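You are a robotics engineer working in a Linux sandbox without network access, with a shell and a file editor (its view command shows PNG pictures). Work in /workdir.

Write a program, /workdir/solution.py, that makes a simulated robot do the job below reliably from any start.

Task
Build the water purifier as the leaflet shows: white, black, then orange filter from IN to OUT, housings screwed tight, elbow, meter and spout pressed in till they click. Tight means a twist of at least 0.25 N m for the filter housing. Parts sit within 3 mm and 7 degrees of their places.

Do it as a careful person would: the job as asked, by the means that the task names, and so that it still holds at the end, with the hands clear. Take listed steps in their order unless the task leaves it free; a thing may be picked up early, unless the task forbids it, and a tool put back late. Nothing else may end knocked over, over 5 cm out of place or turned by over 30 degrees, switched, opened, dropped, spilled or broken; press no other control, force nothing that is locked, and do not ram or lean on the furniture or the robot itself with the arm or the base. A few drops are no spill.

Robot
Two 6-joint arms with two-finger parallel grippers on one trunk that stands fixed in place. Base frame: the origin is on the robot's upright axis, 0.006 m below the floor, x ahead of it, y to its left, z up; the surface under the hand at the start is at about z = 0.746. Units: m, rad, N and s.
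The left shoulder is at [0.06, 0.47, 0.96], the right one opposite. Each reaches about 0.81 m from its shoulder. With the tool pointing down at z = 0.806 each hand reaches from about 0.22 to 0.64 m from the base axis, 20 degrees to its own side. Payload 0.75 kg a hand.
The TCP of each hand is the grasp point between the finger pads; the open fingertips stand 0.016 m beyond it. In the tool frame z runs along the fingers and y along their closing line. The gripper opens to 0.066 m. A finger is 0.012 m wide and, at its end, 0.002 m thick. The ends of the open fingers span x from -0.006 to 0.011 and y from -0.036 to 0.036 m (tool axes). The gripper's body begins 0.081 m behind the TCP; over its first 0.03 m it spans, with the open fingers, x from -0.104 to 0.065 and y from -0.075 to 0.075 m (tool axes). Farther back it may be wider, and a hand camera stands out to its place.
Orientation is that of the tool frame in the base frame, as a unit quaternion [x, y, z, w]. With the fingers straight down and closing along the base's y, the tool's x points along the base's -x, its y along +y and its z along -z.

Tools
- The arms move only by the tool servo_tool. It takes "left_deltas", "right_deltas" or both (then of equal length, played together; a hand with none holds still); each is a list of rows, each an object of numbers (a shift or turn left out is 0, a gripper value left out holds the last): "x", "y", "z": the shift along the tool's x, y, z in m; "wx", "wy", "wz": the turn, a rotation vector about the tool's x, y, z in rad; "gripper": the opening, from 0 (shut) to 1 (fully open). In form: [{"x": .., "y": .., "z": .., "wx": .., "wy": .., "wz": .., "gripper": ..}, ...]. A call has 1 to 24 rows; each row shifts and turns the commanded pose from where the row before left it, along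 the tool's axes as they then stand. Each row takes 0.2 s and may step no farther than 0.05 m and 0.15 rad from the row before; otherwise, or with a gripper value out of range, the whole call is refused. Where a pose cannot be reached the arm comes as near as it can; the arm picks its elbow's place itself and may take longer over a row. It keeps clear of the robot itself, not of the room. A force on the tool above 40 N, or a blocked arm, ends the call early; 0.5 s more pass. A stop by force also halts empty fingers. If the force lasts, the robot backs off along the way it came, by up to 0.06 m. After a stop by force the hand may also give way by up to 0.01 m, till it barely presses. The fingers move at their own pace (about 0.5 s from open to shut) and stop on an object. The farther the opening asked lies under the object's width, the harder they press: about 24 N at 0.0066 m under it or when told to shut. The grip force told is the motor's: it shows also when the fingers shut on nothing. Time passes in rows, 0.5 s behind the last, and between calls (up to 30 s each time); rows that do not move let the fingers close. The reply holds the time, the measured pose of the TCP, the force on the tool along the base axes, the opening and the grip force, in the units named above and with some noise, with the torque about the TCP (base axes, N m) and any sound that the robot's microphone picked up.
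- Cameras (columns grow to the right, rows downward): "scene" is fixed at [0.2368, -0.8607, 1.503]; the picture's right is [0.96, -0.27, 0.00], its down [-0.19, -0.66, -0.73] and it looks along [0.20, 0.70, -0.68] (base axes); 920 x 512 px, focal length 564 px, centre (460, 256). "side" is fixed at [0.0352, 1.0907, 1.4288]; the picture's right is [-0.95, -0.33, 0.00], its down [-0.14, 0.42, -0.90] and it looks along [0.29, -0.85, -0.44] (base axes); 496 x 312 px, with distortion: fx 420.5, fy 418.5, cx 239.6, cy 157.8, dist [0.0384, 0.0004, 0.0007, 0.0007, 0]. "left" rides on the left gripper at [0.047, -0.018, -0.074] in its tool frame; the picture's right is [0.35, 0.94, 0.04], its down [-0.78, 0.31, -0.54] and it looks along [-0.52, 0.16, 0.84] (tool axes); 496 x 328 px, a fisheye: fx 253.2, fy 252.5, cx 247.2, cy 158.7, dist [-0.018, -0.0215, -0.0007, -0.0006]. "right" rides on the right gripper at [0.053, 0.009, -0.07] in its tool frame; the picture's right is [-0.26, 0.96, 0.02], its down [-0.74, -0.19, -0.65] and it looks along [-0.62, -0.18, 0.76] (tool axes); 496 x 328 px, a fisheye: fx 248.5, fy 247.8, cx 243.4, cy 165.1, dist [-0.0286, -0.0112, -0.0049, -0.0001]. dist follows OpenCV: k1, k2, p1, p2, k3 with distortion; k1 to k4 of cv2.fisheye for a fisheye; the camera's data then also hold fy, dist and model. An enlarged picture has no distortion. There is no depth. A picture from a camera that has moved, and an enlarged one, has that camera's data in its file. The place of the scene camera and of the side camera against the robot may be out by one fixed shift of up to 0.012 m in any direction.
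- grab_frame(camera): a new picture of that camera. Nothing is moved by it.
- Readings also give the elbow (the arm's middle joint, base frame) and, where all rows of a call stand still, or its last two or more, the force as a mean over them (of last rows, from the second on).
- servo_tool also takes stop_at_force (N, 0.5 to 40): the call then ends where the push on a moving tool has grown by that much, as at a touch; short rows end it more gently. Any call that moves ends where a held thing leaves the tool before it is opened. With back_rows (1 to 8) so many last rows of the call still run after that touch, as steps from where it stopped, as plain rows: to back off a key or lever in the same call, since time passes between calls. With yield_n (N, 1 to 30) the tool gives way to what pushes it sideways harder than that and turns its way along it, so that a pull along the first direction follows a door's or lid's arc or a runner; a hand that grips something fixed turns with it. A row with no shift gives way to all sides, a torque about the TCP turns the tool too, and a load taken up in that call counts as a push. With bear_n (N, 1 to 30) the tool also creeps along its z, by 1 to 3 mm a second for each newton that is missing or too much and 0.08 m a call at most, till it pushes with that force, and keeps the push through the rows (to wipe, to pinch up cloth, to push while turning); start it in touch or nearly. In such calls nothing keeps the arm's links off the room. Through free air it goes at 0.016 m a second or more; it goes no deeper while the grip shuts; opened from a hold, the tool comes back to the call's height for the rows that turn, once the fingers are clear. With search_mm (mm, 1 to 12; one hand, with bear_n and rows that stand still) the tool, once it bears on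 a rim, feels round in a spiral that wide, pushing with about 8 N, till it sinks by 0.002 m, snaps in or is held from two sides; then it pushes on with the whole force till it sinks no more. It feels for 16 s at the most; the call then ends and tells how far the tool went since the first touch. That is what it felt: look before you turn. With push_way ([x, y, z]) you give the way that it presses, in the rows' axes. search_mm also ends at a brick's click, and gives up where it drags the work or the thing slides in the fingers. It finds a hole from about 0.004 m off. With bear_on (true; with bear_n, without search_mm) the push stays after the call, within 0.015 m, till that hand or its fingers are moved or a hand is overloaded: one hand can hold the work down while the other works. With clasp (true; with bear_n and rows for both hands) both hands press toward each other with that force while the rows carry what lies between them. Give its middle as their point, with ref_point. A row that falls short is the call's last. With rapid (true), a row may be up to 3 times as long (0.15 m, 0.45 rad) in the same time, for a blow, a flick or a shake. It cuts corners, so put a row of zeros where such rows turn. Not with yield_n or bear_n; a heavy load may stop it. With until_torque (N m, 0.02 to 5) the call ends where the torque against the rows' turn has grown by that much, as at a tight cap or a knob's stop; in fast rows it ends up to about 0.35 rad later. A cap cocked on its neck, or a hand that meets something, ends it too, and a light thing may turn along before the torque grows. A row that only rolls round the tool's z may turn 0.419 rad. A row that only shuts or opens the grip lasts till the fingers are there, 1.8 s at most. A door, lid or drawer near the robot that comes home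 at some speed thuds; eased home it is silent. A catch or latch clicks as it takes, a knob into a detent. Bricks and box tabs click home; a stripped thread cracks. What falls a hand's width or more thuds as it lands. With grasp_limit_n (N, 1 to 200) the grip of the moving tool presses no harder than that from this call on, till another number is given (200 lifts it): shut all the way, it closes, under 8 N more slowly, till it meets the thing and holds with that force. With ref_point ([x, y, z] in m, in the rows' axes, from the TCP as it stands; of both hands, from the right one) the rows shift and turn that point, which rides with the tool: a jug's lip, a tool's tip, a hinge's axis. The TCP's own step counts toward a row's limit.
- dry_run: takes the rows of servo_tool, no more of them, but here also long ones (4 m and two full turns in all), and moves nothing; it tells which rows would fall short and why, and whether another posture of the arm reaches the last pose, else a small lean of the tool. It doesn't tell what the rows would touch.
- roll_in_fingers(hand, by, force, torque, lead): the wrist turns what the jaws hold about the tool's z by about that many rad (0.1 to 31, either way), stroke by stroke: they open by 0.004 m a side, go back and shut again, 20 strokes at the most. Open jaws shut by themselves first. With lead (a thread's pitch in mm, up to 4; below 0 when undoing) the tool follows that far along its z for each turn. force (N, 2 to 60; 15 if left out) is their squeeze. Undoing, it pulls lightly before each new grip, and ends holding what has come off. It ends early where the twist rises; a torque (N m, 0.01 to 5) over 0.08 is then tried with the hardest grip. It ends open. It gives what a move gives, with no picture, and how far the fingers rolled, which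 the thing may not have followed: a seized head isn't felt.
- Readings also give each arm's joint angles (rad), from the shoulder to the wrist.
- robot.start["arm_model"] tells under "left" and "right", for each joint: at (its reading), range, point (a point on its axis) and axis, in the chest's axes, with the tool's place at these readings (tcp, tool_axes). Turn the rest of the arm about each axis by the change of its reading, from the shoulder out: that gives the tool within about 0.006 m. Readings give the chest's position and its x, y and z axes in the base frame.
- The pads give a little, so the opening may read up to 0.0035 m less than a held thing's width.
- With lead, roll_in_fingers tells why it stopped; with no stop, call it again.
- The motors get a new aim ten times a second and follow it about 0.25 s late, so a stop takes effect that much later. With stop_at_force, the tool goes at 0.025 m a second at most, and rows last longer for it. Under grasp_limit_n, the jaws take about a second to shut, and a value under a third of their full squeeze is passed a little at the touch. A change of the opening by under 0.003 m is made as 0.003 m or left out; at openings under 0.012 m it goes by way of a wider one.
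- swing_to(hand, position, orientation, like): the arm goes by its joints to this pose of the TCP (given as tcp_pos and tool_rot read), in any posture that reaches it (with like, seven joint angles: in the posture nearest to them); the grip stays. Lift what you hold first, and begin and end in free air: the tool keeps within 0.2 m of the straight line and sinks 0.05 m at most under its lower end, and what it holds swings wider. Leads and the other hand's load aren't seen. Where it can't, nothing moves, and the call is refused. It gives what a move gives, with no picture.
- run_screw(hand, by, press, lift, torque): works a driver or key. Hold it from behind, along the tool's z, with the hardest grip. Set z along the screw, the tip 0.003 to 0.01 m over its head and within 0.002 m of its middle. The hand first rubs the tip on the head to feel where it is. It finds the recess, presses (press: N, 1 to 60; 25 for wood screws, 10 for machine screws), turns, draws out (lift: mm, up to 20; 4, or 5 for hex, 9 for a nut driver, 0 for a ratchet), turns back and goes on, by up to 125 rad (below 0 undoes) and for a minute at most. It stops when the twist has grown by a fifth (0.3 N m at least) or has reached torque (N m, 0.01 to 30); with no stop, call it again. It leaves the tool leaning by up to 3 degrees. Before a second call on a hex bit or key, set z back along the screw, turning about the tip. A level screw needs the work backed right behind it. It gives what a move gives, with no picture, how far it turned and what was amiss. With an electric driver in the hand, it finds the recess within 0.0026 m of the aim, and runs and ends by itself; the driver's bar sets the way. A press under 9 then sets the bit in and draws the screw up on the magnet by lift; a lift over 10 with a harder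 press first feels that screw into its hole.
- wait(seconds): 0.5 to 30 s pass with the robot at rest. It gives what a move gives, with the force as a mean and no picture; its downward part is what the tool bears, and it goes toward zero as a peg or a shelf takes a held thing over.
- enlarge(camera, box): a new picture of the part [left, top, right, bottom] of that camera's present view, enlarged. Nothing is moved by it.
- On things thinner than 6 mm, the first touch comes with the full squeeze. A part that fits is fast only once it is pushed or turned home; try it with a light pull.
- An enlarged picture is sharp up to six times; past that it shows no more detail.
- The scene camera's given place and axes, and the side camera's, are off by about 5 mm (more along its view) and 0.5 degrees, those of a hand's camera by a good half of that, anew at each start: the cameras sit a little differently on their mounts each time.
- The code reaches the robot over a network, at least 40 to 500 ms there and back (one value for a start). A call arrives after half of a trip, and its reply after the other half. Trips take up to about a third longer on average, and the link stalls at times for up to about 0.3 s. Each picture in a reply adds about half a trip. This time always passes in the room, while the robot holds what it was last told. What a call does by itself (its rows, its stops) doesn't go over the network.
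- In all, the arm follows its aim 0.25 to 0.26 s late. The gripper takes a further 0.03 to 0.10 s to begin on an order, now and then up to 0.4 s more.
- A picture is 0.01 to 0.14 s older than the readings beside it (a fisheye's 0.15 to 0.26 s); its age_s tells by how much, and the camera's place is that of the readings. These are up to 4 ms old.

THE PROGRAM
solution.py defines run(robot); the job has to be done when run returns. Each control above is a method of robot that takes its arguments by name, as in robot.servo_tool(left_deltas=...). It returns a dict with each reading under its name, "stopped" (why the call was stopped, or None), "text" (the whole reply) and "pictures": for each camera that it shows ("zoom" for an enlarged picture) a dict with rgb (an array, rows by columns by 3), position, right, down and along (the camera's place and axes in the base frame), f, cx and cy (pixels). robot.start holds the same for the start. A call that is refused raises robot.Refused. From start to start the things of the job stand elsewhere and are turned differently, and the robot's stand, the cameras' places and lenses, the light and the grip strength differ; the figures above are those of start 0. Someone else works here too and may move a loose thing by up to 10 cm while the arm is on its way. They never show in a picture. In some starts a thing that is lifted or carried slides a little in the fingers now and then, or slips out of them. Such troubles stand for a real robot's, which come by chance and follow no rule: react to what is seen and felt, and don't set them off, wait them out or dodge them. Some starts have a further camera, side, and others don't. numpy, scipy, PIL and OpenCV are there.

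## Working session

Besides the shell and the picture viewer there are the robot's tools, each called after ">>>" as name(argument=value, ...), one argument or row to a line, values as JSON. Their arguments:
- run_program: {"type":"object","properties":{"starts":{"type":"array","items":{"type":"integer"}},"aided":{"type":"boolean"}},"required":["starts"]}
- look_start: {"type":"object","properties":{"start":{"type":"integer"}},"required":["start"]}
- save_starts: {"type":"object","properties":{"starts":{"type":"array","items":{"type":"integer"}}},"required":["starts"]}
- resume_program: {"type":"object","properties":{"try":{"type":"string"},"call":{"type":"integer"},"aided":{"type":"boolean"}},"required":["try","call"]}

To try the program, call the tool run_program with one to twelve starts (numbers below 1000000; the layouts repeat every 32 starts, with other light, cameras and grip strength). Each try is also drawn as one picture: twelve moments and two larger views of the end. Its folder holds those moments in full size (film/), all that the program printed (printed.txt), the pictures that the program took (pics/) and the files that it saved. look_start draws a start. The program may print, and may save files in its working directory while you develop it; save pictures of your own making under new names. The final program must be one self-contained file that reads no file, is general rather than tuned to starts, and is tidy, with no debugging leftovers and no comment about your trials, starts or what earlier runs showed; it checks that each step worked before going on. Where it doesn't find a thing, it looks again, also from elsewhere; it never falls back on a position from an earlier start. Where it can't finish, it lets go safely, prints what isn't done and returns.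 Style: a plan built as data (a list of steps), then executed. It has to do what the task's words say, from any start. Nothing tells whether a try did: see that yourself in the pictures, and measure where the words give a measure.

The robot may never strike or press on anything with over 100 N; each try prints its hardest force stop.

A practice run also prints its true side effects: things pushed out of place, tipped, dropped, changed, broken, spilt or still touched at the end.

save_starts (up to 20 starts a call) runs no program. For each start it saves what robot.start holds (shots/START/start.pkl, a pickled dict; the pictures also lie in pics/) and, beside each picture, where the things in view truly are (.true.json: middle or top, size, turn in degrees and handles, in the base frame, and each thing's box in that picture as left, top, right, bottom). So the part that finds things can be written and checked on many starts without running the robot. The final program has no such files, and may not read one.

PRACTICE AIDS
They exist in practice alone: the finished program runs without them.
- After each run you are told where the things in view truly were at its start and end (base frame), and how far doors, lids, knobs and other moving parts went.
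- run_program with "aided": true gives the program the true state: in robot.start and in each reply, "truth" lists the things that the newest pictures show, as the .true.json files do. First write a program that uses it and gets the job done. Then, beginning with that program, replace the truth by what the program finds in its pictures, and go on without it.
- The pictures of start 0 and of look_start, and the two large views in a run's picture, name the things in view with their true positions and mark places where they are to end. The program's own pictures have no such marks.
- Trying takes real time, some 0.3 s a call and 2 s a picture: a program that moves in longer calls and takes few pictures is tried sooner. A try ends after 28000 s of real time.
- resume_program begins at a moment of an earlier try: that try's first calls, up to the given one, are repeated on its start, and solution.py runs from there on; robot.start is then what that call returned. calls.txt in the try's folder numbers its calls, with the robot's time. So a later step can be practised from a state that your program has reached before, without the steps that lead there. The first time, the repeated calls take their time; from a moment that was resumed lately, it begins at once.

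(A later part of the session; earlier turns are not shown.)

```bash
cd /workdir && cat src/g_cell.py
```

```text
# ---------------------------------------------------------------------------------------------------- the cell

TABLE_HEIGHT = 0.746
SOCKET_DEPTH = 0.016
WORK_AREA = np.array([(0.18, -0.8), (0.95, 0.7)])
ANYWHERE = spreads(np.array([100, 100, 0]), 0)
# How far the table may lie off its place before a camera, as long as nothing has been seen.
FIRST_DOUBT = spreads(20 * Z, 0.8)
SEAT_DOUBT = spreads(np.array([1, 1, 3]), np.array([2, 2, 4]))
PORT_DOUBT = spreads(np.array([1, 1, 2]), np.array([2.5, 2.5, 9]))
INSERTS, FITTINGS = ("strainer", "restrictor"), ("elbow", "meter", "spout")
FIXTURES = ("manifold", "leaflet", "holder", "rack")
PARTS = ("housing", "housing", "housing", "white filter", "black filter", "orange filter", "ring", "ring", "ring",
         "meter", "plug", "plug", "plug", "elbow", "restrictor", "strainer", "spout")

Sighting = namedtuple("Sighting", "worth fit place twin")


class Thing(Frame):
    """A thing of the job. It has no parent while its place is unknown; its depth is the rise that frees it."""

    def __init__(self, estimate, name):
        super().__init__(estimate, None, pose(), spreads(0, 0))
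        self.name, self.depth, self.clicked, self.fitted = name, SOCKET_DEPTH, False, False
        self.last_seen, self.taken_from, self.blanks = None, None, []

    @property
    def kind(self):
        return KINDS[self.name]

    @property
    def shape(self):
        return self.kind.shape

    @property
    def middle(self):
        return apply(self.pose, self.shape.bounds[0])

    @property
    def missed_here(self):
        """Whether it has been sought in vain where it is now thought to be."""
        return any(norm(blank - self.middle) < 8 * MM for blank in self.blanks)

    def toppled_at(self, place):
        """Whether it is a small round part that is off its foot there; its lean is then hard to see in the fingers."""
        return self.kind.round and self.shape.bounds[1] < 0.035 and place[2, 2] < 0.8

    def loosen_about(self, point, doubt):
        """Adds a doubt whose turns go about a point, which is given in the thing's own frame."""
        arm = lever(-self.local[:3, :3] @ point)
        self.loosen(arm @ doubt @ arm.T)

    def lose(self):
        self.last_seen, self.depth = self.middle, SOCKET_DEPTH
        self.set(None, pose(), spreads(0, 0))


def rest_doubt(kind, place, shift, yaw):
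    """The doubt of a thing that rests on a level face, from that of its shift (mm) and of its yaw (degrees)."""
    if abs(place[2, 2]) > 0.99:
        return spreads(np.array([shift, shift, 0.3]), np.array([0.1, 0.1, 0 if kind.round else yaw]))
    tilt = 0.4 if kind.round and abs(place[2, 2]) < 0.1 else 5
    return spreads(np.array([shift, shift, 0.3 * tilt + 0.2]), np.array([tilt, tilt, yaw]))


def in_the_way(screen, screen_place, shape, place):
    """Whether the screen may hide some of the shape from a camera at the origin."""
    (a, a_radius), (b, b_radius) = screen.bounds, shape.bounds
    a, b = apply(screen_place, a), apply(place, b)
    if norm(a) < a_radius or norm(b) < b_radius:
        return True
    return (norm(a) - a_radius < norm(b) + b_radius
            and angle_between(a, b) < np.arcsin(a_radius / norm(a)) + np.arcsin(b_radius / norm(b)))


class Cell:
    """What is known of the table, the things on it, the cameras and the arms, and the looking that tells it."""

    def __init__(self, robot):
        self.robot, self.estimate = robot, Estimate()
        self.table = Frame(self.estimate, None, pose(TABLE_HEIGHT * Z), spreads(10 * Z, 0))
        self.arms = {side: Arm(self.estimate, side, robot.start) for side in HANDS}
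        self.lenses = dict(robot.start["pictures"])
        self.fixed_cameras = [name for name in self.lenses if name not in HANDS]
        self.cameras = {name: Frame(self.estimate, None, picture_pose(self.lenses[name]), spreads(10, 0.6))
                        for name in self.fixed_cameras}
        self.cameras.update({side: arm.camera for side, arm in self.arms.items()})
        self.things = [Thing(self.estimate, name) for name in FIXTURES + PARTS]
        self.manifold, self.leaflet, self.holder, self.rack = self.things[:len(FIXTURES)]
        self.ground = None

    @property
    def known(self):
        return [thing for thing in self.things if thing.parent]

    @property
    def missing(self):
        return [thing for thing in self.things if not thing.parent and thing.name in PARTS]

    @property
    def loose(self):
        return [thing for thing in self.known if thing.parent is self.table and thing.name in PARTS]

    def named(self, name):
        return [thing for thing in self.things if thing.name == name]

    def arm_with(self, thing):
        return next((arm for arm in self.arms.values() if arm.load is thing), None)

    @contextlib.contextmanager
    def without(self, things):
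        """Leaves these loose things out of account for a while."""
        for thing in things:
            thing.parent = None
        try:
            yield
        finally:
            for thing in things:
                thing.parent = self.table

    def mark_ground(self):
        """The table is known to lie at least between the things that stand on it."""
        self.ground = ConvexHull([thing.middle[:2] for thing in self.known if thing is not self.leaflet])

    def read(self, reply):
        for side, arm in self.arms.items():
            arm.read(arm.tool_in(reply))
            arm.opening = reply[f"{side}_opening"]

    def enlarge(self, name, low, high):
        size = np.array(self.lenses[name]["rgb"].shape[1::-1])
        low, high = np.maximum(low, 0), np.minimum(high, size)
        if (high - low).min() < 16:
            return None
        picture = self.robot.enlarge(camera=name, box=[int(edge) for edge in (*low, *high)])["pictures"]["zoom"]
        if name in HANDS:
            self.arms[name].read(picture_pose(picture) @ inverse(self.arms[name].mount))
        return picture

    def photo(self, name, point, radius):
        """A view of the ball round the point, or None if that camera does not face it."""
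        lens, (x, y, z) = self.lenses[name], apply(inverse(self.cameras[name].pose), point)
        if z < 0.02:
            return None
        off = np.arctan2(np.hypot(x, y), z) if lens.get("model") == "fisheye" else np.hypot(x, y) / z
        pixel = lens["f"] * off * unit((x, y)) + (lens["cx"], lens["cy"])
        half = np.clip(lens["f"] * np.arctan(radius / norm((x, y, z))), 20, 170)
        picture = self.enlarge(name, pixel - half, pixel + half)
        return picture and View(picture, self.cameras[name])

    def panorama(self, name):
        """A view of all that the camera shows; a fixed camera's is pieced together from enlarged pictures."""
        lens = self.lenses[name]
        size, centre = np.array(lens["rgb"].shape[1::-1]), np.array([lens["cx"], lens["cy"]])
        if name in HANDS:
            return View(self.enlarge(name, size * (0.12, 0.03), size * (0.88, 0.97)), self.cameras[name])
        zoom = int(np.clip(round(1200 / lens["f"]), 2, 3))
        whole = {"rgb": cv2.resize(lens["rgb"], None, fx=zoom, fy=zoom) * 0, "f": zoom * lens["f"],
                 "cx": zoom * centre[0], "cy": zoom * centre[1]}
        for corner in itertools.product(range(zoom), repeat=2):
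            tile = self.enlarge(name, size * corner / zoom - 6, size * np.add(corner, 1) / zoom + 6)
            scale = whole["f"] / tile["f"]
            warp = np.c_[scale * np.eye(2), zoom * centre - 0.5 - scale * (np.array([tile["cx"], tile["cy"]]) - 0.5)]
            cv2.warpAffine(tile["rgb"], warp, whole["rgb"].shape[1::-1], whole["rgb"], cv2.INTER_CUBIC,
                           cv2.BORDER_TRANSPARENT)
        return View(whole, self.cameras[name])

    def screens(self, camera, but=None):
        """The shapes that may hide something from the camera, and their places in its frame."""
        screens = [(stand_shape(), pose())] + [(thing.shape, thing.pose) for thing in self.known if thing is not but]
        screens += [screen for arm in self.arms.values() for screen in arm.screens(camera is arm.camera)]
        back = inverse(camera.pose)
        return [(shape, back @ place) for shape, place in screens]

    def screens_for(self, camera, thing, place):
        return [screen for screen in self.screens(camera, thing) if in_the_way(*screen, thing.shape, place)]

    def showing(self, name, points, but=None):
        """The share of the points that lie open to the camera."""
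        lens, points = self.lenses[name], apply(inverse(self.cameras[name].pose), points)
        limits = np.array(lens["rgb"].shape[1::-1]) / 2 / lens["f"]
        limits = np.tan(limits) if lens.get("model") == "fisheye" else limits
        shown = (np.abs(points[:, :2]) < limits * points[:, 2:]).all(1)
        for screen, place in self.screens(self.cameras[name], but):
            back = inverse(place)
            shown[shown] = ~screen.hides(apply(back, points[shown]), back[:3, 3])
        return shown.mean()

    def see(self, view, thing):
        """Takes in what the view shows of the thing: True if it is there, False if not, None if that can't be told."""
        expected, doubt = self.estimate.doubt(thing, view.camera)
        screens = self.screens_for(view.camera, thing, expected)
        sight = view.sight(thing.shape, expected, screens)
        if sight.weights.sum() < 10 or sight.share < (0.03 if thing is self.manifold else 0.15):
            return None
        twins = thing.kind.twins if thing.parent is self.table else ()
        fit, twin = view.find_any(thing.shape, expected, doubt, screens, twins)
        if convincing(fit):
            thing.hand_over(thing.parent, twin)
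            if self.estimate.take_fit(thing, view.camera, fit, 40):
                return True
        return False if sight.share > 0.5 else None

    def see_fingers(self, view, arm):
        expected, doubt = self.estimate.doubt(arm.hand, view.camera)
        fit = view.find(fingers_shape(round(arm.opening / MM)), expected, doubt)
        return convincing(fit) and self.estimate.take_fit(arm.hand, view.camera, fit, 40)

    def watch(self, thing, cameras, others=(), radius=None):
        """Looks closely at the thing, and at the others beside it; gives the verdicts of the cameras that have one."""
        verdicts = []
        for name in cameras:
            if self.showing(name, apply(thing.pose, thing.shape.edges[::4, :3]), thing) > 0.15:
                view = self.photo(name, thing.middle, radius or thing.shape.bounds[1] + 0.015)
                if view:
                    for other in others:
                        self.see(view, other)
                    verdicts.append(self.see(view, thing))
        return [verdict for verdict in verdicts if verdict is not None]

    def levels(self, spots, highest):
        """How many mm above the table a thing would rest at each of the spots, given in the table's frame."""
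        levels = np.zeros(len(spots))
        for base, low, high, height in ((self.rack, (-30, -125), (30, 125), RACK_HEIGHT),
                                        (self.manifold, (-44, -170), (-16, 170), TAB_HEIGHT),
                                        (self.manifold, (-100, -147), (40, 147), MANIFOLD_HEIGHT)):
            if base.parent and height <= highest:
                local = apply(inverse(base.local), spots)[:, :2] / MM
                levels[((local > low) & (local < high)).all(1)] = height
        return levels

    def cells(self, view, thing, step, near, levels):
        """The spots where the thing might rest in the view, in the table's frame, and their pixels."""
        low, high = WORK_AREA if near is None else np.clip([near[0][:2] - near[1], near[0][:2] + near[1]], *WORK_AREA)
        spots = np.stack(np.meshgrid(*(np.arange(a, b, step) for a, b in zip(low, high)), [0]), -1).reshape(-1, 3)
        spots[:, 2] = np.maximum(self.levels(spots, levels[1]), levels[0]) * MM
        points = apply(inverse(view.camera.pose) @ self.table.pose, spots + min(thing.shape.bounds[1] / 2, 0.03) * Z)
        spots, points = spots[view.shows(points)], points[view.shows(points)]
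        pixels = view.project(points)
        if thing.shape.chief_colour and len(spots):
            unlike = (view.layer(thing.shape.chief_colour, 2) < 0.45).astype(np.uint8)
            apart = cv2.distanceTransform(unlike, cv2.DIST_L2, 3)[tuple((pixels[:, ::-1] / 2).astype(int).T)]
            close = apart < thing.shape.bounds[1] * view.focal / points[:, 2] / 2
            spots, pixels = spots[close], pixels[close]
        return spots, pixels

    def guesses(self, view, thing, down, step, spots, pixels):
        """The poses on the table, with that way down, at which the view looks most like the thing."""
        shape, to_camera = thing.shape, inverse(view.camera.pose) @ self.table.pose
        yaws = np.arange(-45, 46, 5) if thing.name in FIXTURES else np.arange(0, 360, 12)
        rests = np.array([pose(rotation=turn(yaw * DEG * Z)) @ resting(shape, down)
                          for yaw in ((0,) if thing.kind.round and abs(down[2]) == 1 else yaws)])
        scores, choices = np.zeros(len(spots)), np.zeros(len(spots), int)
        patches = np.c_[pixels // (0.16 * view.focal), np.arange(len(spots)) // 30000] @ (1, 1e3, 1e6)
        for patch in np.unique(patches):
            here = np.flatnonzero(patches == patch)
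            middle = spots[here].mean(0)
            for i, rest in enumerate(rests):
                sight = view.sight(shape, to_camera @ shifted(rest, middle))
                if sight.share > 0.4 and shape.chief_colour in (0, *sight.spot_colours):
                    found = view.search(sight, (spots[here] - middle) @ to_camera[:3, :3].T, step, 0.25)
                    choices[here[found > scores[here]]] = i
                    scores[here] = np.maximum(scores[here], found)
        likely, unlikely = np.split(np.argsort(-scores), [2000])
        scores[unlikely] = 0
        middles = apply(to_camera, spots[likely] + apply(rests[0], shape.bounds[0])[2] * Z)
        for screen, place in self.screens(view.camera):
            back = inverse(place)
            scores[likely[screen.hides(apply(back, middles), back[:3, 3], -2 * MM)]] = 0
        best = peaks(spots, scores, min(0.8 * shape.bounds[1], 0.03), 8, 0.08)
        return [shifted(rests[choices[i]], spots[i]) for i in best]

    def ruled_out(self, thing, place):
        """Whether the thing would cut into another at that place on the table, or was twice sought there in vain."""
        points = thing.shape.edges[:, :3]
        points = apply(self.table.pose @ place, points[(points[:, 2] > SOCKET_DEPTH) | (thing.name not in FITTINGS)])
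        middle = apply(self.table.pose @ place, thing.shape.bounds[0])
        return (any((other.shape.distance(apply(inverse(other.pose), points)) < -3 * MM).mean() > 0.05
                    or (other.name == thing.name and norm(other.middle - middle) < 0.02) for other in self.known)
                or sum(norm(blank - middle) < 8 * MM for blank in thing.blanks) > 1)

    def try_place(self, view, thing, place, doubt, reach):
        """The fit of the thing near a place on the table, if it is passable and enough of the thing shows."""
        to_camera = inverse(view.camera.pose) @ self.table.pose
        expected, spun = to_camera @ place, both(to_camera[:3, :3])
        doubt = spun @ (doubt + FIRST_DOUBT * (thing is self.manifold)) @ spun.T
        screens = self.screens_for(view.camera, thing, expected)
        fit, twin = ((view.fit(thing.shape, expected, expected, doubt, screens, reach), pose()) if reach
                     else view.find_any(thing.shape, expected, doubt, screens, thing.kind.twins))
        if fit and fit.seen_share > view.least_share and quality(fit) > 0.33:
            return Sighting(quality(fit) * min(1, 0.4 + fit.seen_share), fit, inverse(to_camera) @ fit.pose, twin)
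        return None

    def choose(self, name, view, things, places, doubts, reach):
        """Puts the things, which are alike, at the places that fit the view best and stand a closer look."""
        things, rough, close = list(things), [], []
        for place, doubt in zip(places, doubts):
            sighting = self.try_place(view, things[0], place, doubt, reach)
            if sighting and not self.ruled_out(things[0], sighting.place):
                rough.append((sighting, place, doubt))
        for sighting, place, doubt in sorted(rough, key=lambda entry: -entry[0].worth)[:len(things) + 5]:
            middle, radius = things[0].shape.bounds
            zoom = self.photo(name, apply(self.table.pose @ sighting.place, middle), radius + 0.015)
            sighting = zoom and self.try_place(zoom, things[0], place, doubt, None)
            if sighting and convincing(fit := sighting.fit) and fit.edge_share > 0.58 and fit.colour_share > 0.25:
                close.append((sighting, place, doubt))
                if sum(entry[0].fit.edge_share > 0.8 for entry in close) >= len(things):
                    break
        for sighting, place, doubt in sorted(close, key=lambda entry: -entry[0].worth):
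            if things and not self.ruled_out(things[0], sighting.place):
                thing = things.pop(0)
                thing.set(self.table, place, doubt + ANYWHERE)
                thing.hand_over(self.table, sighting.twin)
                self.estimate.take_fit(thing, view.camera, sighting.fit, np.inf)

    def search(self, name, view, things, downs, near=None, levels=(0, TAB_HEIGHT)):
        """Looks for the things, which are alike, all over the view or within near, a point and a distance, on what
        lies between the two levels (mm above the table)."""
        thing, (middle, radius) = things[0], things[0].shape.bounds
        step = np.clip(radius / 10, 2 * MM, 9 * MM if thing in (self.manifold, self.leaflet) else 5 * MM)
        cells = self.cells(view, thing, step, near, levels)
        places = [place for down in downs for place in self.guesses(view, thing, down, step, *cells)]
        arms = [lever(-place[:3, :3] @ middle) for place in places]
        shift = 25 if thing is self.manifold else 2 + step / MM
        doubts = [arm @ rest_doubt(thing.kind, place, shift, 6) @ arm.T for arm, place in zip(arms, places)]
        self.choose(name, view, things, places, doubts, step)

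    def place_rack(self):
        """The rack lies under the row of rings."""
        rings = [ring.local[:3, 3] for ring in self.named("ring") if ring.parent is self.table]
        if len(rings) == 3 and not self.rack.parent:
            middle = np.mean(rings, axis=0)
            place = pose(middle * (1, 1, 0), turn((yaw_of(np.linalg.svd(rings - middle)[2][0]) + np.pi / 2) * Z))
            self.rack.set(self.manifold, inverse(self.manifold.local) @ place, spreads(np.array([3, 3, 0]), 2 * Z))
            self.rack.hand_over(self.table)

    def survey(self, name, view, any_face=False):
        """Looks for the things that have no known place, as they are laid out for the job or else on any face.

        A hand's camera is trusted only with what lies near it and mostly open to it."""
        near = None
        if name in HANDS:
            near, view.least_share = (view.camera.pose[:3, 3], 0.33), 0.7
        for kind in dict.fromkeys(("manifold", "leaflet") + PARTS[:-1] + ("holder", "spout")):
            things, downs = [thing for thing in self.named(kind) if not thing.parent], KINDS[kind].downs
            if not things or not (self.manifold.parent or kind == "manifold"):
                continue
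            if kind == "ring":
                self.search(name, view, things, downs, near, (RACK_HEIGHT, RACK_HEIGHT))
                self.place_rack()
            elif kind == "leaflet":
                self.search(name, view, things, downs, (apply(self.manifold.pose, 0.25 * X), 0.2))
            elif kind != "spout":
                self.search(name, view, things, downs if any_face or kind == "elbow" else downs[:1], near)
            else:
                self.search_sockets(name, view, things[0])

    def search_sockets(self, name, view, fitting):
        """Looks for a fitting in the holder and in the ports, but for the ways in which it would be seen edge-on."""
        to_camera, nowhere = inverse(view.camera.pose) @ self.table.pose, np.zeros((1, 3))
        feet = [apply(self.manifold.local, np.array(top) * MM - SOCKET_DEPTH * Z) for top in PORTS.values()]
        if self.holder.parent:
            feet += [apply(self.holder.local, np.array([0, y, SOCKET_FLOOR]) * MM) for y in HOLDER_SOCKETS]
        places = [pose(foot, turn(yaw * DEG * Z)) for foot in feet for yaw in range(0, 360, 10)]
        places = [place for place in places if abs(unit(inverse(to_camera @ place)[:3, 3])[1]) > 0.4]
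        screens = self.screens(view.camera)
        sights = [view.sight(fitting.shape, to_camera @ place, screens) for place in places]
        scores = [view.search(sight, nowhere, 4 * MM)[0] * (sight.share > 0.3) for sight in sights]
        places = [places[i] for i in np.argsort(scores)[::-1][:8]]
        doubt = spreads(np.array([1.5, 1.5, 1]), np.array([2, 2, 8]))
        self.choose(name, view, [fitting], places, [doubt] * len(places), 4 * MM)


def convincing(fit):
    return fit is not None and fit.edge_share > 0.5 and quality(fit) > 0.42
```

```bash
cd /workdir && grep -n "def spout" -A16 src/c_models.py; grep -n "def elbow" -A16 src/c_models.py; sed -n '/^# Corners of a finger/,$p' src/c_models.py; grep -n "PORTS =" -A2 src/c_models.py
```

```text
111:def spout_shape():
112-    shape = Shape(2.5)
113-    shape.drum(6, 0, 17, rims=(True, False))
114-    shape.drum(9.5, 17, 24)
115-    shape.drum(5.9, 24, 84.1, rims=(False, False))
116-    shape.pipe(bend(24.9, 84.1, np.pi, 25), 5.9)
117-    shape.drum(5.9, 69.1, 84.1, (49.8, 0, 0), rims=(True, False))
118-    return shape
119-
120-
121-def housing_shape():
122-    shape = Shape(3.5)
123-    shape.drum(28.5, 16, 100, rims=(False, False))
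124-    shape.colour = "blue"
125-    shape.drum(29.4, 0, 16)
126-    shape.circle((0, 0, 0), 26.4)
127-    shape.drum(29.3, 100, 120)
98:def elbow_shape():
99-    shape = Shape(2.0)
100-    shape.colour = "green"
101-    shape.drum(6.1, 0, 16.8, rims=(True, False))
102-    shape.drum(9.5, 16.8, 23.8)
103-    shape.drum(8.5, 23.8, 32.2, rims=(False, False))
104-    shape.pipe(bend(8.5, 32.2, np.pi / 2, 9), 8.5)
105-    shape.drum(8.5, 8.5, 20.3, (0, 0, 40.7), X, rims=(False, True))
106-    shape.colour = "white"
107-    shape.drum(7, 20.3, 24.4, (0, 0, 40.7), X, rims=(False, True))
108-    return shape
109-
110-
111-def spout_shape():
112-    shape = Shape(2.5)
113-    shape.drum(6, 0, 17, rims=(True, False))
114-    shape.drum(9.5, 17, 24)
# Corners of a finger, with y counted outward from half the opening.
FINGER = np.array([(8.45, 0, 16.3), (-1.55, 0, 16.3), (8.45, 1.4, 16.3), (-1.55, 1.4, 16.3), (-18.3, 4.7, -29.7),
                   (14.5, 15.3, -14.7), (19.6, 7, -40), (19, 26, -40), (-21, 6, -40), (-21, 14, -40)])

# A place for the fingers: the point between the pads (mm), the width there, how far that point lies from the
# fingertips, how much it is disliked, the way that the fingers close (None: any way across the part's axis), and the
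# height on the part that fingers from above must not pass.
Grip = namedtuple("Grip", "point width bite cost closing floor", defaults=(0, None, None))
# A kind of thing: what points down as it stands or lies, the likeliest first; the ways in which it may be put down;
# whether it is round; and the poses, in its own frame, in which it looks much the same.
Kind = namedtuple("Kind", "shape downs relays grips round twins", defaults=((-Z,), (), (), False, ()))

FILTER_GRIPS = (Grip((0, 0, 83), 38.5, 10), Grip((0, 0, 65), 38, 10, 0.4))
HOUSING_GRIPS = (Grip((0, 0, 110), 58.6, 10), Grip((0, 0, 85), 57, 10, 0.2), Grip((0, 0, 110), 58.6, 5, 0.8),
                 Grip((0, 0, 35), 57, 5, 1.2), Grip((0, 0, 9), 58.6, 6, 1.5))
PLUG_GRIPS = (Grip((0, 0, 13), 24, 3, floor=9.5),)
INSERT_GRIPS = (Grip((0, 0, 13.5), 12, 4, floor=8),)
ELBOW_GRIPS = (Grip((8, 0, 36.5), 33, 3.5, 0, X), Grip((0, 0, 32), 17, 6, 0, Y))
SPOUT_GRIPS = (Grip((0, 0, 33), 11.8, 6, floor=25.5), Grip((0, 0, 50), 11.8, 6, 0.6), Grip((0, 0, 76), 11.8, 8, 1.2))
ELBOW_DOWNS = (Y - 0.05 * Z, -Y - 0.05 * Z)
ELBOW_TWINS = [pose(0.0407 * Z, turn(np.pi * unit(axis))) @ pose(-0.0407 * Z) for axis in (X, Z, X - Z)]
UPENDED = turn(np.pi * X)
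KINDS = {
    "manifold": Kind(manifold_shape()),
    "leaflet": Kind(leaflet_shape()),
    "holder": Kind(holder_shape()),
    "rack": Kind(rack_shape()),
    "ring": Kind(ring_shape(), (-Z,), (-Z,), (Grip((0, 27.3, 2.5), 5, 2.5, floor=0),), True),
    **{f"{colour} filter": Kind(filter_shape(colour), (-Z, X), (-Z,), FILTER_GRIPS, True) for colour in BOSSES},
    "plug": Kind(plug_shape(), (-Z, Z, X - 0.55 * Z, X), (-Z,), PLUG_GRIPS, True, (pose(0.017 * Z, UPENDED),)),
    "housing": Kind(housing_shape(), (X, -Z, Z), (-Z, X), HOUSING_GRIPS, True, (pose(0.123 * Z, UPENDED),)),
    "strainer": Kind(insert_shape("grey", shiny=True), (-Z, X), (-Z,), INSERT_GRIPS, True),
    "restrictor": Kind(insert_shape("purple"), (-Z, X), (-Z,), INSERT_GRIPS, True),
    "meter": Kind(meter_shape(), (-Z, Z, X - 0.48 * Z, X), (-Z,), (Grip((0, 0, 34), 38, 7),), True),
    "elbow": Kind(elbow_shape(), ELBOW_DOWNS, ELBOW_DOWNS, ELBOW_GRIPS, False, ELBOW_TWINS),
    "spout": Kind(spout_shape(), (Y, -Y), (Y, -Y), SPOUT_GRIPS),
}


def resting(shape, down):
    """The pose of a shape that rests on the plane z = 0 with its middle over the origin."""
    rotation = turn_onto(unit(down), -Z)
    middle = rotation @ shape.bounds[0] * (abs(down[2]) < 1)
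    lowest = min([(corners @ rotation[2]).min() for corners, _ in shape.hulls] or [(shape.skin @ rotation[2]).min()])
    return pose((-middle[0], -middle[1], -lowest), rotation)
179:PORTS = {"IN": (-78, 125, 38), "METER": (-78, 45, 20), "OUT": (-78, -125, 38)}
180-HOLDER_SOCKETS = (-60, 0, 60)
181-SOCKET_FLOOR = 7
```

```bash
cd /workdir && cat tools/build.sh; cat exp/dev.py 2>/dev/null | head -120; ls exp; cat tools/log.sh; cat exp/r.py; cat tools/snaps.py
```

```text
#!/bin/bash
# build.sh [experiment files]: solution.py = sources (+ dev wrapper + experiment)
cd /workdir
if [ -z "$1" ]; then cat src/[a-z]_*.py > solution.py; else cat src/[a-z]_*.py tools/dev.py "$@" > solution.py; fi
python3 -c "compile(open('solution.py').read(),'solution.py','exec')" && wc -l solution.py
base.py
e1.py
f1.py
full.py
probe.py
r.py
spout.py
survey.py
topple.py
#!/bin/bash
# log.sh run lo hi [all]: log lines without moves and good manifold fits
if [ -n "$4" ]; then pat='XXXX'; else pat='  move|see .* manifold True'; fi
awk -v a=$2 -v b=$3 '$1>=a && $1<=b {$2=""; print}' /workdir/runs/$1/log.txt | sed 's/ move/  move/' | grep -Ev "$pat" | tr -s ' ' | cut -c1-150
ATTEMPTS=7
def run(robot):
    w=undump('/workdir/runs/028_start84/state/s11.pkl',Spy(robot))
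    run_steps(robot,PLAN[12:17]+[WITHDRAW],w,first=12)
import os,re,sys,numpy as np
num=lambda l,k=1:np.array(l.split('[')[k].split(']')[0].replace(',',' ').split(),float)
part=sys.argv[1]; home={'spout':(-78,-125,180),'elbow':(-78,125,90)}[part]
dy=lambda y:(y-home[2]+180)%360-180
for run in sorted(os.listdir('runs')):
    if run[:3]<sys.argv[2] or not os.path.exists(f'runs/{run}/log.txt'): continue
    L=open(f'runs/{run}/log.txt').readlines(); seen=None; cur=None; leg=''
    for i,l in enumerate(L):
        if ' LEG ' in l: cur=l.split()[3]; leg=' '.join(l.split()[5:9]) if cur==part else leg
        if 'SOUND snap' in l and cur==part:
            at=next((num(m) for m in L[i:i+4] if '  at [' in m),None); mv=next((m for m in L[i:i+4] if ' move ' in m),None)
            after=next((num(m) for m in L[i:] if f'SEEN {part} True' in m),None)
            if at is not None and after is not None and seen is not None: print(run[:3],run[9:].rjust(3),l.split()[0].rjust(4),'before lean %4.1f %4.1f yaw %5.1f'%(seen[3],seen[4],dy(seen[5])),'| off %4.1f %4.1f'%tuple(at[:2]-home[:2]),'err %4.1f %4.1f'%tuple(num(mv)[:2]),'push',mv.split()[-1],'| after %5.1f'%dy(after[5]),leg)
        if f'SEEN {part} True' in l: seen=num(l)
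```

```bash
cd /workdir && cat tools/dev.py; cat exp/spout.py; cat src/f_arm.py | sed -n '1,200p' | grep -v '^$' | sed -n '8,110p'
```

```text
# ---- development wrapper (not part of the final program)
import os, sys, time, pickle, types, traceback, resource, io, re
np.set_printoptions(precision=1, suppress=True, linewidth=220)
DEV = types.SimpleNamespace(log=open('log.txt', 'w', buffering=1), calls=0, t=0.0, pics=0, n=0, data=[], last=None, truth=None, words=None)
def dlog(*a): print('%4d %6.1f' % (DEV.calls, DEV.t), *a, file=DEV.log)
class Spy:
    def __init__(s, robot): s._r = robot; s.start = robot.start; s.Refused = robot.Refused
    def __getattr__(s, name):
        if name.startswith('_'): raise AttributeError(name)
        f = getattr(s._r, name)
        def call(**k):
            DEV.calls += 1; r = f(**k); DEV.t = r.get('time', DEV.t); DEV.pics += name == 'enlarge'
            if 'time' in r: DEV.last = {a: b for a, b in r.items() if a not in ('pictures', 'truth')}
            if r.get('truth'): DEV.truth = r['truth']
            if r.get('stopped'): dlog('STOPPED', r['stopped'])
            if r.get('heard'): dlog('SOUND', r['heard'])
            return r
        return call
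def overlay(v, shape, places, screens, text, size=360):
    ss = [v.sight(shape, p, screens) for p in places]; px = np.vstack([s.pixels for s in ss])
    if not len(px): return
    lo, hi = px.min(0), px.max(0); c = (lo + hi) / 2; r = (hi - lo).max() * .6 + 12; k = size / (2 * r); off = size / 2 - k * c
    im = cv2.warpAffine(v.image.clip(0, 255).astype(np.uint8), np.array([[k, 0, off[0]], [0, k, off[1]]]), (size, size), flags=cv2.INTER_CUBIC)
    for s, col in zip(ss, ((0, 255, 255), (255, 0, 255))):
        for x, y in np.round(s.pixels * k + off).astype(int):
            if 0 <= x < size - 1 and 0 <= y < size: im[y, x:x + 2] = col
    cv2.putText(im, text, (2, 12), 0, .42, (255, 255, 0), 1); os.makedirs('fit', exist_ok=True); DEV.n += 1
    cv2.imwrite('fit/%04d_%03d.jpg' % (DEV.calls, DEV.n % 1000), im[..., ::-1], [cv2.IMWRITE_JPEG_QUALITY, 92])
def patch(cls, name):
    def deco(f):
        old = getattr(cls, name); setattr(cls, name, lambda *a, **k: f(old, *a, **k)); return f
    return deco
def mmdeg(t): return np.r_[t[:3] / MM, t[3:] / DEG]
@patch(View, 'find')
def _(old, v, shape, expected, doubt, screens=()):
    f = old(v, shape, expected, doubt, screens); DEV.fit = (f, shape, expected, screens); return f
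@patch(View, 'find_any')
def _(old, v, shape, expected, doubt, screens, twins):
    f, twin = old(v, shape, expected, doubt, screens, twins); DEV.fit = (f, shape, expected @ twin, screens); DEV.twin = twin[:3, :3].trace() < 2; return f, twin
def _seen(cell, v, name, ok):
    cam = [n for n, c in cell.cameras.items() if c is v.camera][0]
    if DEV.fit is None: return
    f, shape, expected, screens = DEV.fit
    t = '%s %s %s%s' % (cam, name, ok, ' TWIN' * (name != 'fingers' and bool(DEV.twin))) + (' e%.2f c%.2f s%.2f' % (f.edge_share, f.colour_share, f.seen_share) if f else '')
    dlog('   see', t, mmdeg(twist_between(expected, f.pose)) if f else '')
    overlay(v, shape, [expected] + ([f.pose] if f else []), screens, '%d ' % DEV.calls + t)
@patch(Cell, 'see')
def _(old, cell, v, thing):
    DEV.fit = None; ok = old(cell, v, thing); _seen(cell, v, thing.name, ok); return ok
@patch(Cell, 'see_fingers')
def _(old, cell, v, arm):
    DEV.fit = None; ok = old(cell, v, arm); _seen(cell, v, 'fingers', ok); return ok
@patch(Cell, 'search')
def _(old, cell, name, v, things, *a, **k):
    t = time.process_time(); old(cell, name, v, things, *a, **k)
    dlog('  search', name, things[0].name, '%d/%d' % (sum(bool(x.parent) for x in things), len(things)), '%.1fs' % (time.process_time() - t))
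@patch(Mover, 'follow')
def _(old, w, arm, path, push=None, **k):
    q0 = arm.joints.read.copy(); off = arm.joints.offsets.copy(); s = arm.side
    try: r = old(w, arm, path, push, **k)
    except Trouble:
        dlog('  FAILMOVE', s, len(path), mmdeg(twist_between(tool_at(s, path[-1]), tool_at(s, arm.q))), 'dq', (arm.q - path[-1]) * 1e3, 'q', np.round(path[-1], 2).tolist(), 'F', DEV.last[s + '_contact_force']); raise
    dlog('  move', s, len(path), 'err', mmdeg(twist_between(tool_at(s, path[-1]), tool_at(s, arm.q))), 'F', np.array(r[s + '_contact_force']), 'T', r[s + '_wrist_torque'], 'op %.1f' % (arm.opening / MM), '' if push is None else 'push %s' % push)
    DEV.data.append(dict(call=DEV.calls, side=s, q0=q0, path=path - off, q=arm.joints.read.copy(), cmd=arm.drive.command.copy(), push=push, F=r[s + '_contact_force'], T=r[s + '_wrist_torque'], load=arm.load and arm.load.name))
    return r
class _P(pickle.Pickler):
    def persistent_id(s, o):
        if isinstance(o, Spy): return 'robot'
        if isinstance(o, type) and globals().get(o.__name__) is o and o.__module__ == Cell.__module__: return o.__name__
class _U(pickle.Unpickler):
    def persistent_load(s, p): return s.robot if p == 'robot' else globals()[p]
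def dump(worker, tag):
    lenses = worker.cell.lenses; worker.cell.lenses = {n: {**c, 'rgb': c['rgb'].shape} for n, c in lenses.items()}
    os.makedirs('state', exist_ok=True)
    with open('state/%s.pkl' % tag, 'wb') as f: _P(f).dump((worker, DEV.calls, DEV.last))
    worker.cell.lenses = lenses
def undump(path, robot=None):
    u = _U(open(path, 'rb')); u.robot = robot; worker, DEV.calls, DEV.last = u.load()
    worker.cell.lenses = {n: {**c, 'rgb': np.zeros(c['rgb'], np.uint8)} for n, c in worker.cell.lenses.items()}
    return worker
def finish():
    pickle.dump(DEV.data, open('moves.pkl', 'wb'))
    s = 'calls %d pics %d sim %.0fs cpu %.0fs mem %dMB' % (DEV.calls, DEV.pics, DEV.t, time.process_time(), resource.getrusage(0).ru_maxrss / 1024); dlog(s); print(s)
import fcntl, ctypes
@patch(Cell, 'survey')
def _(old, cell, name, v, **k):
    if name in HANDS: return old(cell, name, v, **k)
    with open('/tmp/survey%d.lock' % (os.getpid() % 2), 'w') as f:
        fcntl.flock(f, fcntl.LOCK_EX); old(cell, name, v, **k); v.layers.clear(); ctypes.CDLL('libc.so.6').malloc_trim(0)

def P(x,y,z,yaw=0): return pose(np.array([x,y,z])*MM,turn(yaw*DEG*Z))
def rel(c,t):
    p=inverse(c.manifold.pose)@t.pose; return np.r_[p[:3,3]/MM,np.arcsin(p[:2,2].clip(-1,1))/DEG,yaw_of(p[:3,0])/DEG]
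def snap(w,tag,point,radius=.06,cams=None):
    os.makedirs('snap',exist_ok=True)
    for name in cams or w.cell.fixed_cameras:
        v=w.cell.photo(name,point,radius)
        if v: cv2.imwrite('snap/%04d_%s_%s.jpg'%(DEV.calls,tag,name),v.image.clip(0,255).astype(np.uint8)[...,::-1])
def tilt_of(h): return np.arccos(np.clip(-h[2,2],-1,1))/DEG
@patch(Trouble,'__init__')
def _(old,e,text): old(e,text); dlog('TROUBLE',text); DEV.troubles.append('%d:%s'%(DEV.calls,text.replace('the ','')[:60]))
DEV.troubles=[]
_next_leg=next_leg
def next_leg(cell,things,goal,*a):
    t=time.process_time(); cost,leg=_next_leg(cell,things,goal,*a)
    dlog('LEG',things[0].name,'%.1f'%cost,'%.1fs'%(time.process_time()-t),*([leg.arm.side,'held' if leg.arm.load else '','tilt %.0f>%.0f'%(tilt_of(leg.thing.pose@leg.hold.frame),tilt_of(leg.stop.pose@leg.hold.frame)),'w%.0f'%(leg.hold.width/MM),'from',leg.thing.middle/MM,'to',leg.stop.local[:3,3]/MM,'yaw %.0f'%(yaw_of(leg.stop.local[:3,0])/DEG),leg.last] if leg else []))
    return cost,leg
@patch(Mover,'glide')
def _(old,w,arm,hand,push=None):
    r=old(w,arm,hand,push)
    if arm.load and norm((arm.load.pose-w.cell.manifold.pose)[:2,3])<.16: dlog('      at',rel(w.cell,arm.load))
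    return r
@patch(Mover,'set_opening')
def _(old,w,arm,o):
    old(w,arm,o)
    if o==0: DEV.shut=arm.opening
@patch(Handler,'close_on')
def _(old,w,leg):
    d=mmdeg(twist_between(pose(),inverse(leg.thing.pose@leg.hold.frame)@leg.arm.hand.pose))
    try: old(w,leg)
    finally: dlog('CLOSED',leg.thing.name,'op %.1f of %.1f'%(DEV.shut/MM,leg.hold.width/MM),d)
@patch(Handler,'see_load')
def _(old,w,arm,*a):
    b=inverse(arm.load.local); r=old(w,arm,*a); dlog('  INHAND',arm.load.name,mmdeg(twist_between(b,inverse(arm.load.local)))); return r
@patch(Finder,'see_at')
def _(old,w,t,*a):
    r=old(w,t,*a); dlog('SEEN',t.name,r,rel(w.cell,t) if t.parent else None); return r
@patch(Builder,'swivel')
def _(old,w,leg,a,b,push=None,**k):
    r,got=old(w,leg,a,b,push,**k)
    if push is not None: dlog('TURN %.0f>%.0f got %.1f'%(a/DEG,b/DEG,got/DEG),leg.arm.side,'tilt %.0f'%tilt_of(leg.arm.hand.pose),'T',r[leg.arm.side+'_wrist_torque'])
    return r,got
@patch(Finder,'locate')
def _(old,w,t,*a):
    r=old(w,t,*a); dlog('LOCATED',t.name,r,t.last_seen/MM if t.last_seen is not None else None,*([t.middle/MM,t.pose[:3,2]] if r else [])); return r
def loud(action):
    def f(*a):
        try: return action(*a)
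        except Trouble: raise
        except Exception as e:
            dlog('EXCEPTION',traceback.format_exc()[-900:]); DEV.troubles.append('%d:EXC %s'%(DEV.calls,str(e)[:80])); raise
    return f
def run_steps(robot,steps,w=None,final=True,first=0):
    w=w or Builder(Spy(robot)); res='DONE'
    try:
        for i,step in enumerate(steps,first):
            dlog('STEP',i,step.words); m=attempt(w,step._replace(action=loud(step.action))); dump(w,'s%d'%i)
            if i==3: dlog('MISSING',[t.name for t in w.cell.things if not t.parent])
            if m: res='FAILED %d %s'%(i,step.words); attempt(w,WITHDRAW); break
    except Exception: res='CRASH '+traceback.format_exc()[-500:]; dump(w,'crash')
    dlog(res); print(res,'|'.join(DEV.troubles)[:600])
    if final: snap(w,'end',apply(w.cell.manifold.pose,np.array([-.03,0,.05])),.19)
    finish(); return w
ATTEMPTS=2
def true(w,tag):
    t=w.cell.named('spout')[0]; DEV.truth=None
    w.cell.photo('scene',t.middle,.05)
    dlog('TRUTH',tag,[{k:v for k,v in x.items() if k!='box'} for x in DEV.truth or [] if 'spout' in x['name'] or 'manif' in x['name']] or [x['name'] for x in DEV.truth or []],'man',w.cell.manifold.pose[:3,3]/MM,'%.1f'%(yaw_of(w.cell.manifold.pose[:3,0])/DEG))
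@patch(Mover,'servo')
def _(old,w,arm,rows,**k):
    if DEV.words and rows[0].get('gripper')==0: true(w,'open')
    r=old(w,arm,rows,**k)
    if DEV.words and arm.opening<.015: true(w,'held')
    return r
def trial(w,seat,again):
    t=w.cell.named('spout')[0]
    w.bring(seat.loosely,lambda f: seat.takes(f)); true(w,'loose')
    DEV.words=True; w.click_in(seat); DEV.words=False; t.fitted=False; true(w,'clicked')
def run(robot):
    w=run_steps(robot,PLAN[:4],final=False)
    w.cell.named('restrictor')[0].fitted=True
    seat=PORT_STEPS[4].arguments[0]
    run_steps(robot,[Step('trial',trial,[seat,i]) for i in range(2)],w,first=4)
# Balls that cover the gripper's body: x, y, z and radius in the tool's frame, in mm.
BODY = np.array([(x, y, -97, 18) for x in (-19, 19) for y in (-30, 0, 30)]
                + [(x, y, -96, 17) for x in (-10, 10) for y in (-60, 60)]
                + [(0, 0, -130, 32), (0, 0, -165, 32), (0, 0, -200, 38), (-42, 0, -122, 18)]
                + [(x, y, z, 17) for x, z in ((-66, -108), (-88, -98), (-78, -126), (-97, -114)) for y in (-9, 9)])
def sag(side, q):
    """By how much the motors' aims must lie off a posture to bear the arm's weight."""
    tool, axes, points = links(side, q)
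    middle = tool[..., None, :3, 3] - 0.1 * tool[..., None, :3, 2]
    lags = (axes * cross(middle - points, Z)).sum(-1) * (0, 0.026, 0.024, 0.11, 0.06, 0)
    lags[..., 1] += 0.04 * (axes[..., 1, :] * cross(points[..., 2, :] - points[..., 1, :], Z)).sum(-1)
    return lags
def finger_balls(opening):
    """Balls that cover both fingers: mere points on the blades, larger ones behind."""
    balls = [(-9, 17, -60, 13), (9, 17, -60, 13)]
    for back in (0, 4, 9, 15, 22, 31, 40, 48, 56):
        near, far, thick = 8.45 + 0.2 * back, -1.55 - 0.365 * back, 1.4 + 0.45 * back
        balls += [(x, y, 16.3 - back, 0) for x, share in ((near, 1), ((near + far) / 2, 0.8), (far, 0.6))
                  for y in (0.1 * back, share * thick)]
    balls = np.array(balls) * MM + (0, opening / 2, 0, 0)
    return np.vstack([balls, balls * (1, -1, 1, 1)])
def arm_shape(side, q):
    """The bulk of an arm without its fingers, in the base frame."""
    shape, (tool, _, points) = Shape(), links(side, q)
    shape.rod(points[1] / MM - 200 * Z, points[1] / MM, 60)
    for a, b in zip(points[1:4], [*points[2:4], apply(tool, -0.1 * Z)]):
        shape.rod(a / MM, b / MM, 36)
    for box in (((-30, 30), (-75, 75), (-112, -81)), ((-105, -30), (-24, 24), (-135, -88)),
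                ((-20, 20), (-55, 55), (-81, -40)), ((20, 68), (-22, 22), (-95, -68))):
        shape.hull(apply(tool, np.array(list(itertools.product(*box))) * MM) / MM)
    return shape
@functools.cache
def stand_shape():
    """The robot's platform and the feet of its arms, in the base frame."""
    shape = Shape()
    shape.hull(list(itertools.product((-300, 190), (-620, 620), (700, 850))))
    for shoulder in SHOULDERS.values():
        shape.rod(shoulder / MM - 200 * Z, shoulder / MM + 40 * Z, 85)
    return shape
def step_size(a, b):
    """The size of the steps between frames, in rows at full pace."""
    cosine = ((a[..., :3, :3] * b[..., :3, :3]).sum((-1, -2)) - 1) / 2
    return np.maximum(np.linalg.norm(a[..., :3, 3] - b[..., :3, 3], axis=-1) / 0.048,
                      np.arccos(np.clip(cosine, -1, 1)) / 0.145)
class Drive:
    """Learns how far an arm's joints trail their aims, and aims so that they arrive."""
    def __init__(self, side, q):
        self.side = side
        self.command = tool_at(side, q + sag(side, q))
        self.bias, self.friction, self.way = np.zeros(6), FRICTION.copy(), np.zeros(6)
        self.covariance = np.diag(np.square(np.r_[np.full(6, 3e-3), 0.25 * FRICTION, np.zeros(6)]))
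        self.lose_command(q)
    def lose_command(self, q):
        """The commanded pose is known only roughly, as at the start or after a stop."""
        self.command, self.way = tool_at(self.side, q + sag(self.side, q)), np.zeros(6)
        self.doubt_command(spreads(6, 1))
    def doubt_command(self, doubt):
        to_origin = lever(-self.command[:3, 3])
        self.covariance[12:, 12:] += to_origin @ doubt @ to_origin.T
    def rows(self, q, path, push):
        """The rows that take the joints from q through the postures, with a downward push of the tool."""
        rows = []
        for before, goal in zip([q] + list(path), path):
            self.way = np.where(np.abs(goal - before) > 0.7e-3, np.sign(goal - before), self.way)
            aim = goal + sag(self.side, goal) + self.bias + self.friction * self.way
            target = tool_at(self.side, aim - joint_rates(self.side, goal)[2] * push / STIFFNESS)
            twist, count = twist_between(self.command, target), int(step_size(self.command, target)) + 1
            for _ in range(count):
                local = both(self.command[:3, :3].T) @ twist / count
                rows.append(dict(zip(ROW_KEYS, local.round(6).tolist())))
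                self.command = nudged(self.command, twist / count)
        return rows
    def learn(self, before, q):
        """Takes in where the joints came to rest after a move, unless something must have held the tool up."""
        travel = min(0.03 + np.abs(q - before).sum(), 1)
        self.covariance[:6, :6] += np.diag(np.square(1e-3 * np.array([1, 3, 2.5, 2, 2, 1.5]))) * travel
        rates = joint_rates(self.side, q)
        miss = twist_between(tool_at(self.side, q + sag(self.side, q) + self.bias + self.friction * self.way),
                             self.command)
        slopes = np.c_[rates, rates * self.way, -lever(self.command[:3, 3])]
        noise = JITTER + rates @ np.diag(np.square(self.friction * (1.12 - np.abs(self.way)))) @ rates.T
        spread = slopes @ self.covariance @ slopes.T + noise
        excess = np.abs(miss[:3]) - 4 * np.sqrt(np.diag(spread)[:3])
        if excess.max() > 0.01 or (miss[2] < 0 and excess[2] > 2.5 * MM):
            self.doubt_command(spreads(norm(miss[:3]) / MM, norm(miss[3:]) / DEG))
            return False
        gain = np.linalg.solve(spread, slopes @ self.covariance).T
        step = gain @ miss
        self.covariance -= gain @ slopes @ self.covariance
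        self.bias += step[:6]
        self.friction = np.clip(self.friction + step[6:12], 0.3 * FRICTION, 2.5 * FRICTION)
        self.command = nudged(self.command, step[12:], np.zeros(3))
        return True
class Arm:
    """One arm. Its postures are the true joint angles, as far as they are known. Its work is the part that it last
    went for, its way out the opening and the shift that free its fingers; it shuns the frames of the hand at which
    something went wrong."""
    def __init__(self, estimate, side, start):
        self.side, self.work, self.load, self.opening = side, None, None, FULL_OPENING
        self.way_out, self.shunned, self.tries_with_load = None, [], 0
        self.joints = Joints(estimate, side)
        self.wrist = Frame(estimate, self.joints, pose(), SLACK)
        self.hand = Frame(estimate, self.wrist, pose(), spreads(0.5, 0.2))
```

```bash
cd /workdir && n=$(grep "STEP 26" runs/039_start114/log.txt | head -1 | awk '{print $1}'); tools/log.sh 039_start114 $n 9999 all | grep -v "see .* manifold" | cut -c1-135 | head -120
```

```text
1202 see side meter True e0.94 c0.81 s0.73 [ 0.1 -0.1 -0. -0.1 0. -0. ]
1202 SEEN meter True [-78. 44.9 2.6 0.1 -0.1 59.8]
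1202 STEP 26 click the spout into OUT
1202 LEG spout 2.6 1.5s right tilt 3>0 w12 from [ 410.6 -162.1 845.9] to [ -78. -125. 21.] yaw 180 True
1205 move left 42 err [ 0.4 0.6 0.3 0. 0. -0. ] F [0.6 5.5 2. ] T [0.2, 0.07, 0.0] op 51.1
1207 move right 34 err [ 0.4 1.1 -0.4 -0.2 -0.1 0.2] F [-6.1 -5.3 0.1] T [-0.12, 0.23, -0.04] op 25.5
1208 see right spout True e0.88 c0.70 s0.89 [-0.5 0.5 0.4 0.2 -0.7 0.6]
1209 move right 1 err [-0.5 -0.1 -1.1 -0.2 0.3 0.1] F [1.7 1.4 4.1] T [-0.24, 0.14, 0.0] op 25.5
1210 move right 5 err [ 0.6 0. 1.6 0.1 0.1 -0.2] F [1.1 1.6 4.6] T [-0.14, 0.22, -0.01] op 25.5
1211 see right spout True e0.79 c0.70 s0.85 [ 0.3 -0.3 -0.1 1.4 0.4 -0.6]
1212 move right 2 err [-0.4 -0.8 0. 0.3 0. -0.1] F [0.9 2.4 3.3] T [-0.1, 0.27, -0.07] op 25.5
1213 move right 1 err [ 0.1 -0.8 -0.5 -0. 0.1 0. ] F [-7.2 -7.1 1.7] T [-0.12, 0.26, -0.04] op 25.5
1214 move right 1 err [ 1. -0.3 -1. 0.2 -0.1 0. ] F [-0.7 -1.7 3.3] T [0.09, 0.01, 0.0] op 25.5
1215 CLOSED spout op 10.5 of 11.8 [ 1. 0.2 1.1 0.2 0.1 -0. ]
1215 LEG spout 2.0 0.0s right held tilt 3>0 w12 from [ 409.3 -162.6 845.7] to [ -78. -125. 21.] yaw 180 True
1216 move right 2 err [-1.8 -0.1 -0.4 -0.3 0.2 0.2] F [-10.2 -7.7 0.8] T [0.06, -0.16, 0.07] op 10.5 push 0
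1217 move right 1 err [ 0.6 -0.7 3.1 0.2 -0.2 -0.1] F [ 1.7 2.2 11.9] T [-0.27, 0.35, -0.07] op 10.5 push 0
1217 at [ -77.1 -125.5 20. -0.2 -0.2 179.9]
1218 move right 1 err [ 0.9 -0.7 2. 0.1 -0.1 -0.2] F [-7.2 -7.3 10.4] T [0.18, -0.18, -0.01] op 10.5 push 6
1218 at [ -76.9 -125.6 20. -0.1 -0.1 179.8]
1219 move right 1 err [ 1.1 -1.1 0.7 0.2 -0.2 -0.2] F [-2.8 -3. 16.8] T [0.16, -0.22, -0.03] op 10.5 push 12
1219 at [ -76.8 -125.7 18.7 -0.2 -0.2 179.8]
1220 move right 1 err [ 1.5 -1.2 2. -0.1 -0.1 -0.2] F [-5.4 -5.4 15. ] T [0.11, -0.24, 0.05] op 10.5 push 12
1220 at [ -76.8 -125.8 18.7 -0.1 0. 179.8]
1221 move right 1 err [ 1.6 -1.7 -1.1 0. -0.2 -0.3] F [ 3.8 1.8 20.5] T [-0.28, 0.19, 0.02] op 10.5 push 18
1221 at [ -77. -125.9 15.6 -0.2 -0.1 179.7]
1222 move right 1 err [ 2. -1.9 -0.9 -0.1 0. -0.3] F [-2.2 -4.2 19.5] T [-0.26, 0.21, -0.02] op 10.5 push 18
1222 at [ -77.1 -125.9 12.7 0. 0.1 179.7]
1223 move right 1 err [ 0.3 -2.3 -2.1 -0.1 0. -0.2] F [ 3. 1.2 19.8] T [-0.12, -0.01, -0.01] op 10.5 push 18
1223 at [ -78.9 -126.3 8.6 0. 0.1 179.8]
1224 SOUND snap
1224 move right 1 err [-0. -2.9 0.2 -0.1 0. -0.2] F [-6.7 -7.9 21.4] T [-0.04, 0.07, -0.05] op 10.5 push 18
1224 at [ -78.8 -126.4 6.8 0. 0.1 179.8]
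1225 move right 1 err [-1. -1.1 0.1 -0.3 0.3 -0.1] F [-11. -9.4 3.2] T [0.35, -0.22, -0.09] op 10.5 push 0
1225 at [ -79.2 -126.6 6.9 0.2 0.3 179.9]
1227 move right 1 err [-0.3 -0.1 0.5 -0.1 0. 0. ] F [-0.1 1.1 -6.6] T [0.24, -0.12, -0.05] op 25.5 push 0
1228 move right 1 err [-0.8 -0.8 -0.3 -0.1 -0.1 0.1] F [ 1.1 0.1 -6.4] T [0.22, -0.19, 0.0] op 25.5 push 0
1229 move right 6 err [ 0. -1.3 1. -0.1 0.1 -0.1] F [ 1.1 1.5 -4.9] T [0.11, -0.24, 0.02] op 25.5 push 0
1231 move right 34 err [ 1.8 -1. 0. -0.2 -0.1 0.3] F [ 3.7 -6.4 3.2] T [-0.25, -0.19, 0.01] op 25.5
1232 see scene spout True e0.72 c0.70 s0.80 [ 0. -0.1 0.4 0.3 -3.8 -4.9]
1233 see side spout True e0.89 c0.70 s0.79 [ 0.1 0.1 0.3 -0.7 -4. -1.2]
1236 move right 44 err [-1. -3.8 -3.4 -0.6 -0. 0.1] F [-1.2 -3.1 0.9] T [-0.16, 0.01, -0.24] op 65.5
1237 see right spout True e0.76 c0.70 s0.80 [-2.6 -0.4 3.6 3.8 -1.2 -6. ]
1240 move right 34 err [-0.1 -1.7 3.7 -0.1 -0.6 0. ] F [7.1 2.5 3.7] T [-0.03, -0.2, -0.06] op 65.5
1241 see right spout True e0.80 c0.70 s0.80 [-1.4 -2.9 2. 3.1 1.5 -2. ]
1243 move right 19 err [-0.9 0.9 -0.7 0.1 0.1 -0. ] F [-13.3 -13.1 -6.9] T [0.23, -0.13, 0.05] op 65.5
1244 see right spout True e0.86 c0.70 s0.85 [-0.2 -1.2 1.5 0.8 3.2 -4.7]
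1244 SEEN spout True [ -78.1 -125. 20. -0.1 -0.1 -174.3]
1244 STEP 27 take the hands away
1245 move right 21 err [ 1. -1.4 0.7 -0.3 -0. -0.2] F [ 5.4 -6.5 5.5] T [0.21, 0.15, -0.03] op 65.5
1245 DONE
1247 calls 1247 pics 287 sim 2011s cpu 166s mem 278MB
```

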